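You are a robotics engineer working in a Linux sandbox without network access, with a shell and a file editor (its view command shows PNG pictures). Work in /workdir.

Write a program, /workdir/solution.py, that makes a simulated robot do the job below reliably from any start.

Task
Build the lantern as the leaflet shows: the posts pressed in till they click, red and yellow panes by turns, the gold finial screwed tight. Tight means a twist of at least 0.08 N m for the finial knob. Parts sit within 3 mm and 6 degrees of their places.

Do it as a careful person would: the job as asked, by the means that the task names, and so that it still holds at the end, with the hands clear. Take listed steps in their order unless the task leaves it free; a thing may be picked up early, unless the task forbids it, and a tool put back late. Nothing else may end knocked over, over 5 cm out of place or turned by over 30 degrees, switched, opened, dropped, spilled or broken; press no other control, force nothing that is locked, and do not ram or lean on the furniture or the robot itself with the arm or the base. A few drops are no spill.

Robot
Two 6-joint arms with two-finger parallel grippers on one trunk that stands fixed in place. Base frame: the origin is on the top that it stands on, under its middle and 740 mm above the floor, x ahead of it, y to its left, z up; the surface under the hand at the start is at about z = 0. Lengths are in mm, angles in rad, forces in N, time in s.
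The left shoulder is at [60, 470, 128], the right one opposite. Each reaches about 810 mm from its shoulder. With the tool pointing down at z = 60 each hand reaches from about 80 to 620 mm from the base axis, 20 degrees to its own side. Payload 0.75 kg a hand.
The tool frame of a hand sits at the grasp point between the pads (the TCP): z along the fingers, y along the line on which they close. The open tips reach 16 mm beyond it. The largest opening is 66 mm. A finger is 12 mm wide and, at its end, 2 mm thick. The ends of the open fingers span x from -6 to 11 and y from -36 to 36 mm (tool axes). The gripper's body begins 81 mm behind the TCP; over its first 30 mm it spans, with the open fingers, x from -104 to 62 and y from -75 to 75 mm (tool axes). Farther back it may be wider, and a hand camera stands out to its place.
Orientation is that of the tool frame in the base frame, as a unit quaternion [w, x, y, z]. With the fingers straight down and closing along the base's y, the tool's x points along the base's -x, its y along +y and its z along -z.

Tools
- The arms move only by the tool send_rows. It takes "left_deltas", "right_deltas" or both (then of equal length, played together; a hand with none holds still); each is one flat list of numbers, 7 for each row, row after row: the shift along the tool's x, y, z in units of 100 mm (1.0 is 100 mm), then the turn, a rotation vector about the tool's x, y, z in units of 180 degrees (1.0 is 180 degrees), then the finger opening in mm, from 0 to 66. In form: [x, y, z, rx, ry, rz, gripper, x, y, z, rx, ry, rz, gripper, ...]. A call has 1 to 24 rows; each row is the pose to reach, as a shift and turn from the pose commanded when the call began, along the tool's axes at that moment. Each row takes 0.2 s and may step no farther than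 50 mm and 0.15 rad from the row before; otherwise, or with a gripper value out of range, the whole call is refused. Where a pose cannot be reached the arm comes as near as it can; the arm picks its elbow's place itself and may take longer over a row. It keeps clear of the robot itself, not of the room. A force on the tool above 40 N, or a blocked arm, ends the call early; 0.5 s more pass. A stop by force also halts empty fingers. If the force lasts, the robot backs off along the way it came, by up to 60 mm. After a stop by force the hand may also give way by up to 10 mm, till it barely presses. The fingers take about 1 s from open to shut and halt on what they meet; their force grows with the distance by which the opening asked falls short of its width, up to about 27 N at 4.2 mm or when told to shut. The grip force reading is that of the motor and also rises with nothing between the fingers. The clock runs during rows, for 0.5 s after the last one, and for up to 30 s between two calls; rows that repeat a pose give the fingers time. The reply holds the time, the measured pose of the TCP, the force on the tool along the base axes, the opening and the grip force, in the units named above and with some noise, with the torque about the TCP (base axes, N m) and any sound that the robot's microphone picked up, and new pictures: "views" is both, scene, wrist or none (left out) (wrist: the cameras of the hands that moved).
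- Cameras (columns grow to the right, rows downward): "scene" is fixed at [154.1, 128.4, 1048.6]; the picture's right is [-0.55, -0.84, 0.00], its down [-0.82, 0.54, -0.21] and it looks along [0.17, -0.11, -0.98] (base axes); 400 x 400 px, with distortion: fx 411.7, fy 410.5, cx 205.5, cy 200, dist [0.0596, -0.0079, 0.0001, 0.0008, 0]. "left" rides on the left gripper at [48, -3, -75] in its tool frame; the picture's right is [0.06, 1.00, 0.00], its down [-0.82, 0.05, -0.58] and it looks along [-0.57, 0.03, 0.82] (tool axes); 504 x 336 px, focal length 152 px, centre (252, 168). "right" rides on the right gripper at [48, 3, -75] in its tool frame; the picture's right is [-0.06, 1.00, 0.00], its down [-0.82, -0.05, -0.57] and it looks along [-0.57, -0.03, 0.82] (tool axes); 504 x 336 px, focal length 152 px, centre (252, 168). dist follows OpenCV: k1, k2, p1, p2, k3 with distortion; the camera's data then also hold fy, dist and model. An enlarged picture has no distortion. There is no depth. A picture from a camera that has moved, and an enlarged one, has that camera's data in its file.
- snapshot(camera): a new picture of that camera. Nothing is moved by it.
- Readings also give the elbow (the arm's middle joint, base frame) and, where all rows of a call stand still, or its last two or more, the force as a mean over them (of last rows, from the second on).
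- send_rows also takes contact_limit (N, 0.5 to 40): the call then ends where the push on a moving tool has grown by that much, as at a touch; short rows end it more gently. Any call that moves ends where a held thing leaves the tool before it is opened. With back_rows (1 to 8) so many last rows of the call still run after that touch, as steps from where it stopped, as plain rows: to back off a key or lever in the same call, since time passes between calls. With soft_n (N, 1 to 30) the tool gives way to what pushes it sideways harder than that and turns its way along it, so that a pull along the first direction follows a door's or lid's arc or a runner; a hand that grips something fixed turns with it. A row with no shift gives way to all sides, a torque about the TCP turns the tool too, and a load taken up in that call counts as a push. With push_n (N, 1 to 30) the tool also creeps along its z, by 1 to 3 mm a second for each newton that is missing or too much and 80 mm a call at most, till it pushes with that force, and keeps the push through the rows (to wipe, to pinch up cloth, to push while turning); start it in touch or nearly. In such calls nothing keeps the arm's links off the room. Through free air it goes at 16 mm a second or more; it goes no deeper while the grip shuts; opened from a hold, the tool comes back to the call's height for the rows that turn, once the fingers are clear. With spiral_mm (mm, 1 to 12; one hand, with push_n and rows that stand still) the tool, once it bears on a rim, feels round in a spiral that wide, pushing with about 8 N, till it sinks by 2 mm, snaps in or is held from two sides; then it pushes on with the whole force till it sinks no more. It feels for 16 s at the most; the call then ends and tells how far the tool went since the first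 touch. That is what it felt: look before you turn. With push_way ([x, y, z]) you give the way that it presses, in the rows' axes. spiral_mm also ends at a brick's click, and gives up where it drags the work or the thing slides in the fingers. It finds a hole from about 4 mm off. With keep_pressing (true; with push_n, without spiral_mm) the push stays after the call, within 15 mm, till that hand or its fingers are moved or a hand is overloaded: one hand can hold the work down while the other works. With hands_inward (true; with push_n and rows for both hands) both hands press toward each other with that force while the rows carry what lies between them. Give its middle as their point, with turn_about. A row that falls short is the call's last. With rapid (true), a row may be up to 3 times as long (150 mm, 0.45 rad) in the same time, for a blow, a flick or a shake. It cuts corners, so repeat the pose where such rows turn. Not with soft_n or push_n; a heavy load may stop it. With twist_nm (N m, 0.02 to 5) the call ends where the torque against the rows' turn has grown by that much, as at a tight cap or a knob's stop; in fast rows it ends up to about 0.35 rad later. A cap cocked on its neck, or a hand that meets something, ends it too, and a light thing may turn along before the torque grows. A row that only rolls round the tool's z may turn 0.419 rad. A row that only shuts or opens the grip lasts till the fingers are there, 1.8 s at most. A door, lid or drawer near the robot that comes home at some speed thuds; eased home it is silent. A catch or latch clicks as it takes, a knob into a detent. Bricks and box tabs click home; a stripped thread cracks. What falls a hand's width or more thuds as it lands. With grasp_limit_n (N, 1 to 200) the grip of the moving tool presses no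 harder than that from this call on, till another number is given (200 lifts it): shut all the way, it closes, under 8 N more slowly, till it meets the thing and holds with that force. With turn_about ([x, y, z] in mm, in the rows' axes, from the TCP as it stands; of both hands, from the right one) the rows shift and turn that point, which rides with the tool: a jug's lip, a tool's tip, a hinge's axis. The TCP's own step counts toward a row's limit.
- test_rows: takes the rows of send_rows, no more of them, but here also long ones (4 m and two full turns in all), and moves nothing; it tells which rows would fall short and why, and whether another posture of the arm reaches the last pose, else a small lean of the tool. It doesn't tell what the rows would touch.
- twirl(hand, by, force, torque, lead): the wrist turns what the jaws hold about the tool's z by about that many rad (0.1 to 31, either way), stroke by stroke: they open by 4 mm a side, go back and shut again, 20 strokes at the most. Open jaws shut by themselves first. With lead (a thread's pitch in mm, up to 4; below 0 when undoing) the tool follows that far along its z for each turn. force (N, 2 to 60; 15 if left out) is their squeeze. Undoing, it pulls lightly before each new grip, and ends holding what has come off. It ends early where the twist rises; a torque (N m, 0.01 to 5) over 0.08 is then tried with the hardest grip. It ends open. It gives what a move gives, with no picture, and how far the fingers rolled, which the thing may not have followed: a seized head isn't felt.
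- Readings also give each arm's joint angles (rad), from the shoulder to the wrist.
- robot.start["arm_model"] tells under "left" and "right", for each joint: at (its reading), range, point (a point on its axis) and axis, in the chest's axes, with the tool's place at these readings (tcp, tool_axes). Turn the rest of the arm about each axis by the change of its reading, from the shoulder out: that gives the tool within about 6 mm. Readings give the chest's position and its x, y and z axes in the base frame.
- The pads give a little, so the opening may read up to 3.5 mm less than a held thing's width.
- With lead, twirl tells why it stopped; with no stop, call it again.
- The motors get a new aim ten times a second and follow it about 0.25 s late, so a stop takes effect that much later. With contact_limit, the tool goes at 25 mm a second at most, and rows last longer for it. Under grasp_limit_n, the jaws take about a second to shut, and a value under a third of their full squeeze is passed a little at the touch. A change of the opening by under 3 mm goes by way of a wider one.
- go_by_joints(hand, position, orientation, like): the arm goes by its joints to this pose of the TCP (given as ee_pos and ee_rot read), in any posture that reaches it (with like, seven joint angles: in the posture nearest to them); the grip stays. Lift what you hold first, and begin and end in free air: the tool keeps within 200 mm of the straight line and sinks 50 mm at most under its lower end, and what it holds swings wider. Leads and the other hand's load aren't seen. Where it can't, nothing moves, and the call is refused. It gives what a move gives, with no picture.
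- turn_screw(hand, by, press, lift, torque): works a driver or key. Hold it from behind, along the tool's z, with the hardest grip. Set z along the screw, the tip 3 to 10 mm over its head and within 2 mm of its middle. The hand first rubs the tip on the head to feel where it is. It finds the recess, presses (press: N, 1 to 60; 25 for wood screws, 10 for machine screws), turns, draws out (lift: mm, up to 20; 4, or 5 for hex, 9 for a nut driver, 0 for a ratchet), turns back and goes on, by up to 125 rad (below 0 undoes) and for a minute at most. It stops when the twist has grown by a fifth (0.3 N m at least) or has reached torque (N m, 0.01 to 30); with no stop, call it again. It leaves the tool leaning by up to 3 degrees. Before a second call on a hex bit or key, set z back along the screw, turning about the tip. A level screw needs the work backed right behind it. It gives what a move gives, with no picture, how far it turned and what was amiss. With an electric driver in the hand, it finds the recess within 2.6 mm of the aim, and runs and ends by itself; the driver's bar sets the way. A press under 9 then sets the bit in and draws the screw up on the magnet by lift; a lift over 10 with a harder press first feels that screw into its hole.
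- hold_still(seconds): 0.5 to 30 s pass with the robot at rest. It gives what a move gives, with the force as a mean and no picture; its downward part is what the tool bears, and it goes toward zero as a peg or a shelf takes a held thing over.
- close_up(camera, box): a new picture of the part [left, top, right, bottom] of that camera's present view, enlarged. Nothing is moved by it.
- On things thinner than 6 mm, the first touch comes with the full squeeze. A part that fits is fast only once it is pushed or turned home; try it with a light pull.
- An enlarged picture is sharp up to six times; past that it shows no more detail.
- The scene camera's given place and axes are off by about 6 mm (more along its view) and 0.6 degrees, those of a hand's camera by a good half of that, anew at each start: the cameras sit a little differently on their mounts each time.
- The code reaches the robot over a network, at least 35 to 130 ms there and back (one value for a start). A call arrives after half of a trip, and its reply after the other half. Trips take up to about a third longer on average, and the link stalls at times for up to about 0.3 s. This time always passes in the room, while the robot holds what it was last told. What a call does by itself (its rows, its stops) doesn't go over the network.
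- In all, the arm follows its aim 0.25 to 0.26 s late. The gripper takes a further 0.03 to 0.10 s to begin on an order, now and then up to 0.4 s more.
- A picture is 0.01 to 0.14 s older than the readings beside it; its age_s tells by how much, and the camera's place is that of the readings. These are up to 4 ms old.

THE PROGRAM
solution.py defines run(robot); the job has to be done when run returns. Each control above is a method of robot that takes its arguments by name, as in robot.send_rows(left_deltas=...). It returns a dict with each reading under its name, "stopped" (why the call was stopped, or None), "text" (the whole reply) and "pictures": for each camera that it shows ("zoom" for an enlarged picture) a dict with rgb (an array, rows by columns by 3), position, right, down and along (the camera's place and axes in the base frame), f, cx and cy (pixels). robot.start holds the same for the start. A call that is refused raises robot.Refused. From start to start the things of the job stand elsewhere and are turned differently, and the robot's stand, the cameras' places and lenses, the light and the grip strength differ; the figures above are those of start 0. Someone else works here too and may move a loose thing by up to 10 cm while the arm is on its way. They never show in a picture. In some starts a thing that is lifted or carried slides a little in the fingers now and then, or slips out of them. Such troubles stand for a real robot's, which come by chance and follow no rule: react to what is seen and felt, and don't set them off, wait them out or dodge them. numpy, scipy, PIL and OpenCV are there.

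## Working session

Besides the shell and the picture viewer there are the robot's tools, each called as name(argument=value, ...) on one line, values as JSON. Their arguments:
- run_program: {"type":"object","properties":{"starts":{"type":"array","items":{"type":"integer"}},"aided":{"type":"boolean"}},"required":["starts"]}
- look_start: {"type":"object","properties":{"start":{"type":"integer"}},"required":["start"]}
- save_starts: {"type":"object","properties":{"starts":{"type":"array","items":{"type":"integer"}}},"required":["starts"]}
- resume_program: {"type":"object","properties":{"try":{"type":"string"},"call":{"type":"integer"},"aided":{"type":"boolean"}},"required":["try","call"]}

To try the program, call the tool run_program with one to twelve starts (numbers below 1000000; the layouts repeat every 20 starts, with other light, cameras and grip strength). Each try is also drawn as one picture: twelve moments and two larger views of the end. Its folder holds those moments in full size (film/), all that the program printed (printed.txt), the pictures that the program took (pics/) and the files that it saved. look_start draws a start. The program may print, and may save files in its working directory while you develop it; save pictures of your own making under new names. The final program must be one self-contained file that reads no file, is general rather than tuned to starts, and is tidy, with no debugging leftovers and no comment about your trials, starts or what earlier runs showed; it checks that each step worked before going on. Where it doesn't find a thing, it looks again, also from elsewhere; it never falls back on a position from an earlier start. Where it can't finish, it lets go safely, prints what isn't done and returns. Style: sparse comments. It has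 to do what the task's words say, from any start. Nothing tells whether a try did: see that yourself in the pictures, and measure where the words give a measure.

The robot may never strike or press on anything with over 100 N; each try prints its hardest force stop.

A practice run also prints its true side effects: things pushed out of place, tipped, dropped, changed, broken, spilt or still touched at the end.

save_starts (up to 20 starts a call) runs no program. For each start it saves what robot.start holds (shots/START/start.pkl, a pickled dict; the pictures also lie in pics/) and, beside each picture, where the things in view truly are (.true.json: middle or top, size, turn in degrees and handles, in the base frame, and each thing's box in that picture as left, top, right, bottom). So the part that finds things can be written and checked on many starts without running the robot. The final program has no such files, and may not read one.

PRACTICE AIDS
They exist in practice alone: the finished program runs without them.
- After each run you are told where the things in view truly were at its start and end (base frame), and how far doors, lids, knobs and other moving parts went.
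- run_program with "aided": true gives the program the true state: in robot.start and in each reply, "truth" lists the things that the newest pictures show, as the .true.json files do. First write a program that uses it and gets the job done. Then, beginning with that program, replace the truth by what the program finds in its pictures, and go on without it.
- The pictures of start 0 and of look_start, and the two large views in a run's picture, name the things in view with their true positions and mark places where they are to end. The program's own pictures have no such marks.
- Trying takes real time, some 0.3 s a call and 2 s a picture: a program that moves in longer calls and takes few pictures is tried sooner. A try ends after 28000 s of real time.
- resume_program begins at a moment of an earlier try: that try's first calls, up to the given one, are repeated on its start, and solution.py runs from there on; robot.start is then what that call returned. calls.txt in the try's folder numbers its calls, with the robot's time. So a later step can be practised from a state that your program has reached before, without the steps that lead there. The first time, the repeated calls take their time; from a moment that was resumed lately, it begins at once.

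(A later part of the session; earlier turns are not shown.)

```bash
cd /workdir/dev; cat parts/00_head.py parts/60_job.py parts/70_handle.py
```

```text
"""Builds the New Year lantern: candle, posts, panes, frame, roof, finial.

Lengths are in mm, angles in rad, poses are 4 x 4 matrices in the base frame.
"""
import copy

import cv2
import numpy as np
from scipy.ndimage import binary_opening, gaussian_filter1d, maximum_filter1d
from scipy.optimize import least_squares
from scipy.sparse.csgraph import dijkstra
from scipy.spatial.transform import Rotation

DEG = np.pi / 180
SIXTH = np.pi / 3
UP = np.array([0.0, 0.0, 1.0])


class Trouble(Exception):
    """A step did not work out."""


# ---------------------------------------------------------------- poses

def rot(v):
    return cv2.Rodrigues(np.array(v, float))[0]


def rotvec(R):
    return Rotation.from_matrix(R).as_rotvec()


def pose(p=(0, 0, 0), R=None):
    T = np.eye(4)
    T[:3, 3] = p
    if R is not None:
        T[:3, :3] = R
    return T


def flat(x, y, z=0.0, yaw=0.0):
    return pose((x, y, z), rot(UP * yaw))


def inv(T):
    return pose(-T[:3, :3].T @ T[:3, 3], T[:3, :3].T)


def step(x):
    return pose(x[:3], rot(x[3:]))


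def gap_between(A, B):
    """Shift and turn from pose A to pose B, along A's axes."""
    D = inv(A) @ B
    return np.r_[D[:3, 3], rotvec(D[:3, :3])]


def carried(T):
    """The matrix that gives a small shift and turn of frame T as one of its parent frame."""
    R = T[:3, :3]
    return np.block([[R, np.cross(T[:3, 3], R.T).T], [np.zeros((3, 3)), R]])


def apply(T, P):
    return np.asarray(P, float) @ T[:3, :3].T + T[:3, 3]


def raised(T, dz):
    return pose(UP * dz) @ T


def yaw_of(T):
    return np.arctan2(T[1, 0], T[0, 0])


def wrap(a, period=2 * np.pi):
    return (a + period / 2) % period - period / 2


def polar(r, a, z=0.0):
    return np.array([r * np.cos(a), r * np.sin(a), z])


def pointing(p, heading, lean=0.0):
    """Tool pose whose camera looks toward `heading`, the fingers leaning that way."""
    return pose(p, rot(UP * heading) @ np.diag([-1.0, 1, -1]) @ rot((0, -lean, 0)))


def norm(v):
    return np.linalg.norm(v, axis=-1)



# ---------------------------------------------------------------- the job

ERROR_SPREAD = np.array([0.01, 0.01, 0.01, 0.05, 0.05, 0.05, 1.2, 0.6, 2, 0.01, 0.01, 0.01, 2, 2, 3])
TABLE_CORNERS = np.array([-50.0, -580.0]), np.array([780.0, 540.0])
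LOOKOUTS = [(330, 110, 290, 0, 20), (440, 250, 270, -35, 5), (330, 340, 290, -10, 20),
            (170, 250, 290, 0, 0), (230, 150, 290, 40, 0)]
PARKING = np.array([290.0, 410.0, 290.0])
LEAST_SCORE = {PANE: 0.25, POST: 0.3, ROOF: 0.45, FRAME: 0.4, CANDLE: 0.45, FINIAL: 0.55}
TIGHT = 0.18
PECKS = [(0, 0)] + ring_of(1.0, 6) + ring_of(2.0, 10)


class Seat:
    """Where a part goes: a pose on the part that carries it, or on the table.

    sort: whether the part just rests there, clicks in, or is set on a stud
    aside: how far out along the seat's x the part comes in from
    """

    def __init__(self, carrier, T, sort="rest", aside=0.0):
        self.carrier, self.local, self.sort, self.aside = carrier, T, sort, aside

    @property
    def T(self):
        return self.carrier.T @ self.local if self.carrier else self.local

    def approach(self, kind):
        return self.T[:3, 0] * self.aside + UP * (kind.entry + 20)


class Job:
    def __init__(self, robot):
        self.arms = [Arm(robot, hand) for hand in ("left", "right")]
        self.things, self.decoys = [], []
        self.clutter = np.zeros((0, 5))
        self.base = self.busy = None
        self.floor = 175.0

    def all(self, kind, placed=False):
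        return [thing for thing in self.things if thing.kind is kind and thing.placed == placed]

    # ------------------------------------------------------------ moving

    def solids(self, without=None):
        return np.vstack([FIXTURES, self.clutter] + [t.solids() for t in self.things if t is not without])

    def room(self, arm, gap=None):
        return Room(arm, self.solids(arm.load), arm.gap if gap is None else gap, arm.load is not None)

    def travel(self, arm, goal, grip=None):
        if self.busy not in (None, arm):
            self.park(self.busy)
        self.busy = arm
        q = arm.reach(goal) if goal.ndim == 2 else goal
        if q is None:
            raise Trouble(f"out of the {arm.hand} arm's reach")
        room = self.room(arm, max(grip or 0, arm.gap))
        if room.clearance(arm.tool(q)) < 0:
            raise Trouble(f"no room for the {arm.hand} hand")
        arm.follow(arm.spaced(room.way(q, self.floor), 40), grip)
        arm.fix_aim()

    def travel_to_best(self, arm, tools, cost, grip=None):
        """Goes to the cheapest of these tool poses that is free and within reach."""
        cost = cost + arm.strain(tools)
        room = self.room(arm, max(grip or 0, arm.gap))
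        for k in np.argsort(cost)[:np.isfinite(cost).sum()]:
            q = arm.reach(tools[k]) if room.clearance(tools[k]) > 16 else None
            if q is not None:
                return self.travel(arm, q, grip)
        raise Trouble(f"the {arm.hand} hand finds no place to go")

    def park(self, arm, grip=None):
        self.travel(arm, pointing(PARKING * (1, arm.side, 1), -arm.side * 0.3), grip)
        self.busy = None

    def overlook(self, arm, middle, height, turn=0.0):
        """Goes to where the camera has a good view of this point."""
        views = np.array([(lean, aside) for lean in range(0, 50, 10) for aside in range(-60, 61, 30)]) * DEG
        tools = [pointing(middle, arm.heading(middle) + aside, lean) for lean, aside in views]
        tools = np.array([T @ pose((8, 0, (height - middle[2]) / T[2, 2])) for T in tools])
        self.travel_to_best(arm, tools, 2 * views[:, 0] ** 2 + 2 * (views[:, 1] - turn) ** 2, FULL_OPEN)

    def rise(self, arm, by):
        """Straight up, as far as the arm reaches."""
        for share in (1, 0.7, 0.4):
            T = raised(arm.tool(), by * share)
            if arm.reach(T, arm.q) is not None:
                return arm.glide(T, 10)

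    # ------------------------------------------------------------ calibrating

    def find_fingers(self, arm):
        """Sees where the camera sits against the fingers."""
        starts = [pose((x, y, z)) for x in (-5, 0, 5) for y in (-4, 0, 4) for z in (-8, 0, 8)]
        for x, y in (PARKING[:2], (250, 150), (180, 300), (330, 250)):
            self.travel(arm, pointing((x, arm.side * y, 290), -arm.side * 0.3), 44)
            view = arm.look(apply(arm.tool(), [(0, y, z) for y in (-42, 42) for z in (-5, 30)]))
            view.T, view.covered = arm.mount, 0 * view.covered
            edges = finger_edges(arm.gap)
            fit = best_fit([(view, lambda eye: edges)], np.eye(4), (6, 6, 8, 1e-4, 1e-4, 1e-4), 4, starts)
            if fit.share > 0.7:
                arm.lens = inv(fit.T) @ arm.mount
                arm.error[6:9] = gap_between(arm.mount, arm.lens)[:3]
                return
        raise Trouble(f"cannot make out the {arm.hand} fingers")

    def sight_base(self, view, around, reach):
        fit = best_fit([(view, base_edges)], spot_base(view, around, reach), (20, 20, 20, 0.1, 0.1, 0.1), 7)
        return fit if fit.share > 0.7 and fit.seen > 150 else None

    def find_base(self, arm):
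        for x, y in ((300, -40), (400, -40), (200, -40), (300, -170), (300, 100)):
            middle = np.array([x, y, BASE_TOP])
            self.overlook(arm, middle + (30, 0, 0), 260)
            fit = self.sight_base(arm.look(middle + hexagon(200)), middle, 140)
            if fit:
                return np.r_[fit.T[:2, 3], BASE_TOP]
        raise Trouble("the base is not to be seen")

    def study_base(self, arm, middle):
        """Sights the base from many sides, to calibrate the arm and to learn the table's colour."""
        sightings, colours = [], []
        for turn, lean, aside in ((0, 0, 0), (85, 0, 0), (30, 22, 30), (0, 40, 0), (-30, 22, -30),
                                  (-85, 0, 0), (-140, -12, 0), (10, 15, 0)):
            heading = arm.heading(middle)
            for more in (0, 8, 16, 24):
                T = pointing(middle, heading + turn * arm.side * DEG, lean * DEG)
                T[:3, :3] = rot(polar(-more * DEG, heading + np.pi / 2)) @ T[:3, :3]
                q = arm.reach(T @ pose((8, aside, (215 - middle[2]) / T[2, 2])))
                if q is not None:
                    break
            else:
                continue
            self.travel(arm, q, FULL_OPEN)
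            view = arm.look(Thing(BASE, pose(middle)).points(15))
            fit = self.sight_base(view, middle, 60)
            if fit:
                sightings.append((view, inv(view.T) @ fit.T))
                ring = apply(fit.T, rings(115, 40, -BASE_TOP))
                colours += list(view.sample(log_colours(view), view.pixels(ring)[None])[0][view.shows(ring)])
        if len(sightings) < 4:
            raise Trouble(f"the {arm.hand} camera does not see the base")
        arm.table = np.median(colours, 0)
        self.calibrate(arm, sightings)

    def calibrate(self, arm, sightings):
        """Fits the joints' offsets and the camera's mount so that all sightings of the base agree."""
        mean = np.r_[np.zeros(6), gap_between(arm.mount, arm.lens)[:3], np.zeros(6)]
        known = self.base is not None
        start = self.base.T if known else sightings[0][0].T @ sightings[0][1]
        start = np.array([*start[:2, 3], yaw_of(start)])

        def misses(x):
            error, (bx, by, yaw) = mean + x[:15] * ERROR_SPREAD, start + x[15:] * (not known)
            out = [x[:15], x[15:] * 1e-3]
            for view, seen in sightings:
                T = arm.camera(view.q, error) @ seen
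                T = T @ flat(0, 0, 0, -SIXTH * round((yaw_of(T) - yaw) / SIXTH))
                out.append(gap_between(flat(bx, by, BASE_TOP, yaw), T) / (0.3, 0.3, 0.5, 0.003, 0.003, 0.002))
            return np.concatenate(out)

        x = least_squares(misses, np.zeros(18), loss="soft_l1", f_scale=2).x
        arm.error = mean + x[:15] * ERROR_SPREAD
        tips = pose(PADS)
        arm.lens = tips @ pose(R=arm.mount[:3, :3] @ rot(arm.error[9:12]) @ arm.lens[:3, :3].T) @ inv(tips) @ arm.lens
        if not known:
            bx, by, yaw = start + x[15:]
            self.base = Thing(BASE, flat(bx, by, BASE_TOP, yaw))
            self.things.append(self.base)

    # ------------------------------------------------------------ finding the parts

    def look_around(self, arm, shift=(0, 0, 0)):
        views = []
        for x, y, z, heading, lean in LOOKOUTS:
            T = pointing(np.add((x, arm.side * y, z), shift), arm.side * heading * DEG, lean * DEG)
            if arm.reach(T) is not None and self.room(arm, FULL_OPEN).clearance(T) > 10:
                self.travel(arm, T, FULL_OPEN)
                views.append(arm.look())
        return views

    def get_ready(self):
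        for arm in self.arms:
            self.park(arm, 44)
        views, middle = [], None
        for arm in self.arms[::-1]:
            self.find_fingers(arm)
            middle = self.find_base(arm) if middle is None else middle
            self.study_base(arm, middle)
            views += self.look_around(arm)
        for shift in ((60, 0, -20), (-40, -50, 0), None):
            missing = self.take_stock(views)
            if missing is None:
                self.floor = 80.0
                return
            if shift is None:
                raise Trouble(f"the {missing.name} is not to be seen")
            views += [view for arm in self.arms for view in self.look_around(arm, shift)]

    def take_stock(self, views):
        """Finds all parts and obstacles in these views; gives the kind that it misses, if any."""
        survey, found = Survey(views, *TABLE_CORNERS), [self.base]
        survey.discount(found)
        panes = [Thing(PANE, flat(x, y, PANE.rest), "red" if y > 0 else "yellow") for x, y in PANE_SOCKETS]
        posts = [Thing(POST, flat(x, y, POST.rest)) for x, y in POST_SOCKETS]
        for group, stand, span in ((panes, [Thing(RACK)], 180), (posts, [Thing(HOLDER)], 90),
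                                   ([Thing(ROOF)], [], 30), ([Thing(FRAME)], [], 30),
                                   ([Thing(CANDLE)], [], 0), ([Thing(FINIAL)], [], 0)):
            score, T = survey.find(group, span * DEG)
            if score < LEAST_SCORE[group[0].kind]:
                return group[0].kind
            for thing in group if stand else []:
                thing.seat = Seat(stand[0], thing.T)
            for thing in group + stand:
                thing.T = T @ thing.T
            survey.discount(group + stand)
            found += group + stand
        self.things = found
        self.clutter = survey.clutter(np.vstack([FIXTURES[1:]] + [thing.solids() for thing in found]))
        under_hands = norm(abs(self.clutter[:, :2]) - PARKING[:2]) < 150
        self.clutter[under_hands, 4] = np.minimum(self.clutter[under_hands, 4], PARKING[2] - 70)
        return None

    def search_for(self, arm, thing):
        """Looks for a part that is not where it was: nearby first, then all over."""
        kind, middle = thing.kind, thing.T[:3, 3] * (1, 1, 0)
        stand = [thing.carrier] if thing.carrier else []
        group = [t for t in self.things if t is thing or t.carrier in stand]
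        span = 30 * DEG if len(group) > 2 or kind in (FRAME, ROOF) else 0
        layout = [Thing(kind, pose(-middle) @ t.T, t.tint) for t in group]
        views = []
        for wide in (False, True):
            if wide:
                views += [view for each in self.arms for view in self.look_around(each)]
            for turn in () if wide else (-50, 0, 50):
                self.overlook(arm, middle, 260, turn * DEG)
                views.append(arm.look())
            survey = Survey(views, *(TABLE_CORNERS if wide else (middle - 230, middle + 230)))
            survey.discount([t for t in self.things + self.decoys if t not in group + stand])
            score, T = survey.find(layout, span)
            if score > LEAST_SCORE[kind]:
                for t in group + stand:
                    t.T = T @ pose(-middle) @ t.T
                return
        raise Trouble(f"the {kind.name} is not to be seen")

    # ------------------------------------------------------------ looking at a part

    def clear_of(self, view, thing):
        """The view with all that stands before the thing marked as covered."""
        def in_the_way(other):
            nearer = norm(other.T[:2, 3] - view.T[:2, 3]) < norm(thing.T[:2, 3] - view.T[:2, 3])
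            higher = other.T[2, 3] + other.kind.height > thing.T[2, 3] + 15
            return other is not thing and higher and (nearer or thing.kind.height < 20)

        return view.without(filter(in_the_way, self.things))

    def sight(self, arm, thing, reach):
        """A fit of a part that stands within `reach` of where it was."""
        view = self.clear_of(arm.look(thing.points(reach + 6)), thing)
        away = thing.T[:3, 3] - view.T[:3, 3]
        heading = np.arctan2(away[1], away[0])
< truncated lines 358-411 >
...      lever = carried(inv(guess) @ pads) * give
            fit = Fit(sights, guess, lever @ lever.T + np.diag([0, 0, 1.0, 0, 0, 0]), 2)
            fit.surprise += (k > 0) * (2 + 0.03 * fit.seen)
            fits.append(fit)
        return best_of(fits)

    def sight_load(self, arm, jolted):
        """Sees how the part sits in the fingers: it may slide down, and a touch may turn it."""
        thing = arm.load
        thing.T = arm.held()
        sights = [(self.clear_of(arm.look(thing.points(16)), thing), thing.edges)]
        for turns in ([0], range(-8, 9, 2), range(-21, 22, 3))[jolted:]:
            fit = self.fit_load(arm, sights, arm.first_hold, turns, (1.2, 0.7, 0.8, 0.012, 0.03, 0.012))
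            if fit.share > 0.6:
                break
        if fit.share > 0.5:
            arm.hold = inv(arm.tool()) @ fit.T

    def sight_slide(self, arm):
        """Sees whether the part has slid further; a busy background does not mislead this."""
        thing = arm.load
        thing.T = arm.held()
        sights = [(self.clear_of(arm.look(thing.points(16)), thing), thing.edges)]
        fit = self.fit_load(arm, sights, arm.hold, [0], (0.15, 0.1, 0.1, 1e-3, 2e-3, 1e-3))
        slide = (thing.T - fit.T)[2, 3]
        if fit.share > 0.55 and slide > 1.5:
            arm.hold = inv(arm.tool()) @ raised(thing.T, -slide)

    def show_against_table(self, arm, toward):
        """Carries the load to where the camera sees it against bare table."""
        here = raised(arm.tool(), self.floor + 10 - self.room(arm).lowest(arm.tool()))
        spots = table_grid(toward - 300, toward + 300, 25).reshape(-1, 3) + UP * here[2, 3]
        turns = [wrap(arm.heading(spot) - arm.heading(here[:3, 3])) for spot in spots]
        tools = np.array([pose(spot, rot(UP * turn) @ here[:3, :3]) for spot, turn in zip(spots, turns)])
        eyes = apply_all(tools, [arm.lens[:3, 3]])
        rays = apply_all(tools, apply(arm.hold, np.outer((0, 0.4, 0.7), UP * arm.load.kind.height))) - eyes
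        behind = (eyes - rays * eyes[..., 2:] / rays[..., 2:])[..., None, :2]
        solids = self.solids(arm.load)[1:]
        bare = (norm(behind - solids[:, :2]) - solids[:, 2]).min((1, 2))
        detour = norm(spots - here[:3, 3]) + norm(spots - toward)
        self.travel_to_best(arm, tools, np.maximum(45 - bare, 0) / 6 + detour / 100)

    # ------------------------------------------------------------ picking

    def best_turn(self, arm, room, T, turns, grip, approach):
        """Of the part's like poses T @ turn, the one that suits the arm best, and its cost."""
        tools = np.array([pose(approach * share) @ T @ turns @ grip for share in (0, 0.5, 1)])
        cost = arm.strain(tools).mean(0)
        open_ = np.isfinite(cost)
        if open_.any():
            clear = room.clearance(tools[:, open_]).min(0)
            cost[open_] += np.where(clear > 1, np.maximum(12 - clear, 0) ** 2 / 30, np.inf)
        for k in np.argsort(cost)[:3]:
            if np.isfinite(cost[k]) and all(arm.reach(tool) is not None for tool in tools[::2, k]):
                return T @ turns[k], cost[k]
        return T, np.inf

    def plan(self, things, seat):
        """The cheapest way to bring one of these things to the seat: cost, arm, thing, its pose, grip."""
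        kind, best = things[0].kind, (np.inf, None, None, None, None)
        for arm in self.arms:
            for thing in sorted(things, key=lambda t: norm(t.T[:3, 3] - arm.shoulder))[:2]:
                taking, putting = (Room(arm, self.solids(thing), gap) for gap in (kind.opening, kind.width + 12))
                for grip, cost in kind.grips:
                    if cost < best[0]:
                        T, more = self.best_turn(arm, taking, thing.T, kind.turns, grip, UP * (kind.brink + 20))
                        cost += more
                    if cost < best[0]:
                        cost += self.best_turn(arm, putting, seat.T, kind.turns, grip, 1.3 * seat.approach(kind))[1]
                    if cost < best[0]:
                        best = cost, arm, thing, T, grip
        return best

    def locate(self, arm, thing, reach):
        """Where to grip the part, as seen from here, or None. A pane is taken upright, as its slot runs."""
        if thing.carrier:
            before, T = thing.T, self.sight_carrier(arm, thing.carrier, reach)
            if T is None:
                return None
            change = self.move_carrier(thing.carrier, T)
            if thing.kind is PANE:
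                return change @ before
        fit = self.sight(arm, thing, reach)
        if fit.share < 0.5 or fit.good < 15:
            return None
        thing.T = fit.T
        return fit.T

    def take(self, arm, thing, grip):
        """Goes down on the part, looking at it on the way, grips it and lifts it; False if that fails."""
        kind = thing.kind
        self.travel(arm, raised(thing.T @ grip, kind.brink + 20), kind.opening)
        for reach, height in ((6, kind.brink), (2.5, 0)):
            P = self.locate(arm, thing, reach)
            if P is None:
                return False
            path = arm.line(raised(P @ grip, height), 10)
            arm.follow(path, **({} if height else {"contact_limit": 25}))
        arm.settle(path[-1], PADS, 0.9, 4)
        arm.set_grip(0, grasp_limit_n=200)
        if not arm.grips(kind):
            return False
        between_pads = gap_between(arm.tool(), P @ grip) * (1, 0, 1, 0, 1, 0)
        arm.hold = arm.first_hold = step(between_pads) @ inv(grip)
        arm.load, thing.sunk = thing, -np.inf
        thing.T = P = flat(*P[:3, 3], yaw_of(P))
        thing.seat = thing.seat or Seat(None, P)
        if not self.draw_out(arm, thing.seat, P):
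            arm.load, thing.T = None, P
        return arm.load is thing

    def fetch(self, things, seat):
        """Picks up one of these like parts, so that it can be put into the seat; gives the arm."""
        for attempt in range(6):
            _, arm, thing, T, grip = self.plan(things, seat)
            if arm is None:
                raise Trouble(f"no arm can bring the {things[0].kind.name} to its place")
            thing.T = T
            try:
                if self.take(arm, thing, grip):
                    return arm
            except Trouble:
                self.recover(arm, thing)
                continue
            arm.set_grip(thing.kind.opening)
            self.rise(arm, 50)
            if attempt == 2 and thing.kind in (CANDLE, FINIAL):
                self.decoys.append(Thing(thing.kind, thing.T))
            self.search_for(arm, thing)
        raise Trouble(f"cannot get hold of the {things[0].kind.name}")

    # ------------------------------------------------------------ putting in

    def draw_out(self, arm, seat, P):
        """Takes the load from its pose P in the seat to where the seat is approached from.

        If a light carrier clings to the load, both are set down again, and the answer is False.
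        """
        approach, start = seat.approach(arm.load.kind), arm.tool()
        over = raised(P, approach[2]) @ inv(arm.hold)
        arm.glide(over, 7)
        if seat.carrier and seat.carrier.kind in (RACK, HOLDER, ROOF) and self.has_risen(arm, seat.carrier):
            arm.glide(start, 4)
            if arm.tool()[2, 3] < start[2, 3] + 3:
                return False
            arm.glide(over, 7)
        if seat.aside:
            arm.glide(pose(approach) @ P @ inv(arm.hold), 5)
        return True

    def has_risen(self, arm, thing):
        fit = self.sight(arm, thing, 3)
        return fit.seen > 30 and fit.share < 0.5

    def line_up(self, arm, seat, again):
        """Brings the load over the seat, and gives its pose in the seat as seen from there."""
        kind, approach = arm.load.kind, seat.approach(arm.load.kind)
        if again or kind in (PANE, FINIAL):
            self.show_against_table(arm, seat.T[:3, 3])
        self.sight_load(arm, again)
        room = Room(arm, self.solids(arm.load), kind.width + 12)
        P, cost = self.best_turn(arm, room, seat.T, kind.turns, inv(arm.hold), approach)
        if not np.isfinite(cost):
            raise Trouble(f"the {kind.name} does not reach its place as it is held")
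        self.travel(arm, pose(approach) @ P @ inv(arm.hold))
        if seat.carrier and kind not in (FRAME, ROOF):
            T = self.sight_carrier(arm, seat.carrier, 2)
            if T is None:
                raise Trouble(f"the {seat.carrier.kind.name} is not where it was")
            P = self.move_carrier(seat.carrier, T) @ P
        self.sight_slide(arm)
        if seat.aside:
            arm.glide(raised(P, kind.entry + 8) @ inv(arm.hold), 4)
        return P

    def peck(self, arm, touch):
        """Hovers just over the pose of first touch, then dips by the shoulder; tells how far it sank."""
        q = arm.line(touch @ inv(arm.hold), 50)[-1]
        rise = np.eye(6)[1] / arm.jacobian(q, touch[:3, 3])[2, 1]
        arm.glide(arm.tool(q + 5 * rise), 4)
        arm.settle(q + (arm.held()[2, 3] - touch[2, 3]) * rise, arm.hold[:3, 3], 0.6, 3)
        dip = (arm.held()[2, 3] - touch[2, 3] + 6) * rise
        arm.follow([arm.q - dip * k / 3 for k in (1, 2, 3)])
        return touch[2, 3] - arm.held()[2, 3]

    def feel_in(self, arm, seat, P, offsets):
        """Pecks about P till the load sinks in; gives the pose at which it did, or None.

        A stud takes the finial only a little way, so its top is felt first, well off the middle.
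        """
        touch, stud = raised(P, arm.load.kind.entry), seat.sort == "stud"
        rim = self.peck(arm, pose(6.5 * arm.tool()[:3, 1]) @ touch) if stud else 1
        for x, y in offsets:
            sunk = self.peck(arm, pose((x, y, 0)) @ touch)
            if sunk > rim + 2:
                return pose((x / 2, y / 2, 0)) @ P
            if sunk < -4 or norm((arm.held() - touch)[:2, 3] - (x, y)) > 5:
                break
            rim = min(rim, sunk) if stud else rim
        return None

    def press_home(self, arm, seat, P):
        """Presses the load down to P; tells whether it got there."""
        for force in {"click": (1, 4, 9, 15), "rest": (1, 3), "stud": (0.5,)}[seat.sort]:
            arm.press(P @ inv(arm.hold), arm.hold[:3, 3], force)
            short = arm.held()[2, 3] - P[2, 3]
            home = "snap" in arm.heard if seat.sort == "click" else short < 1.8 or seat.sort == "stud"
            if home or short < -3:
                break
        arm.relax()
        return short > -3.5 and (home or short < 1)

    def fit_in(self, arm, seat):
        """Puts the load into the seat and lets go of it."""
        thing = arm.load
        for attempt, offsets in enumerate((PECKS[:7], PECKS, PECKS)):
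            P, arm.heard = self.line_up(arm, seat, attempt > 0), ""
            found = self.feel_in(arm, seat, P, offsets)
            if found is not None and self.press_home(arm, seat, found):
                return self.let_go(arm, seat, P)
            if not self.draw_out(arm, seat, P):
                return self.let_go(arm, seat, P)
        raise Trouble(f"the {thing.kind.name} does not go into its place")

    def let_go(self, arm, seat, P):
        thing, arm.load = arm.load, None
        turn = max(thing.kind.turns, key=lambda turn: np.trace((inv(seat.T @ turn) @ P)[:3, :3]))
        thing.T, thing.seat = seat.T @ turn, seat if seat.carrier else None
        thing.sunk = thing.kind.entry if thing.kind is PANE else -np.inf
        arm.set_grip(thing.kind.width + 14)
        self.rise(arm, thing.kind.brink + 5)

    def sight_seated(self, arm, thing):
        """How far a part's middle is seen from where it belongs, along its own axes; None if it is not seen."""
        view = self.clear_of(arm.look(thing.points(12)), thing)
        lean = 0.04 if thing.kind is PANE else 0.01
        starts = [raised(thing.T, dz) @ step((0, 0, 0, 0, a * lean, 0)) for dz in (0, 6) for a in (-1.6, -0.8, 0, 0.8, 1.6)]
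        fit = best_fit([(view, thing.edges)], thing.T, (0.8, 0.8, 3, 0.01, lean, 0.01), 3, starts)
        middle = UP * thing.kind.height / 2
        return apply(inv(thing.T) @ fit.T, middle) - middle if fit.share > 0.45 else None

    def confirm(self, arm, thing):
        """Makes sure that the part has stayed in its seat."""
        if thing.seat.sort != "rest":
            return
        for turn in (None, 0, 50):
            if turn is not None:
                self.check_carrier(arm, self.base, turn)
            off = self.sight_seated(arm, thing)
            if off is not None and off[2] < 4:
                return
        raise Trouble(f"the {thing.kind.name} is not in its place")

    def install(self, things, seat):
        """Takes one of these like parts, puts it into the seat, and gives it."""
        for attempt in range(4):
            if attempt or things[0].kind in (FRAME, ROOF, FINIAL):
                self.check_carrier(self.plan(things, seat)[1] or self.nearest_arm(seat.T), seat.carrier)
            arm = self.fetch(things, seat)
            thing = arm.load
            try:
                self.fit_in(arm, seat)
                self.confirm(arm, thing)
                thing.placed = True
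                return thing
            except Trouble:
                self.recover(arm, thing)
        raise Trouble(f"the {things[0].kind.name} does not go into its place")

    def recover(self, arm, thing):
        """Puts the load back where it came from, or looks for it if it is lost."""
        arm.fix_aim()
        if arm.load:
            arm.set_grip(0)
            if arm.grips(thing.kind):
                self.rise(arm, 25)
                return self.fit_in(arm, thing.seat)
            thing.T = arm.held()
        arm.load = thing.seat = None
        thing.T = flat(*thing.T[:2, 3], thing.kind.rest, yaw_of(thing.T))
        arm.set_grip(thing.kind.opening)
        self.rise(arm, 50)
        self.search_for(arm, thing)

    def set_down(self, arm):
        """Stands the load, if there is one, on bare table."""
        if not arm.load:
            return
        here, solids = arm.held(), self.solids(arm.load)[1:]
        spots = table_grid(here[:3, 3] - 350, here[:3, 3] + 350, 25).reshape(-1, 3)
        bare = (norm(spots[:, None, :2] - solids[:, :2]) - solids[:, 2]).min(1)
        spots = spots[(bare > 45 + norm(arm.load.kind.balls[:, :2]).max()) & (spots[:, 0] > 100) & (abs(spots[:, 1]) < 420)]
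        tools = np.array([flat(x, y, 40, yaw_of(here) + wrap(arm.heading((x, y)) - arm.heading(here[:3, 3])))
                          @ inv(arm.hold) for x, y, _ in spots])
        self.travel_to_best(arm, tools, norm(spots - here[:3, 3]) / 100)
        self.sight_slide(arm)
        seat = Seat(None, flat(*arm.held()[:2, 3], 0, yaw_of(arm.held())))
        arm.glide(seat.T @ inv(arm.hold), 5, contact_limit=20)
        self.let_go(arm, seat, seat.T)

    def nearest_arm(self, T):
        return min(self.arms, key=lambda arm: norm(T[:3, 3] - arm.shoulder))
```

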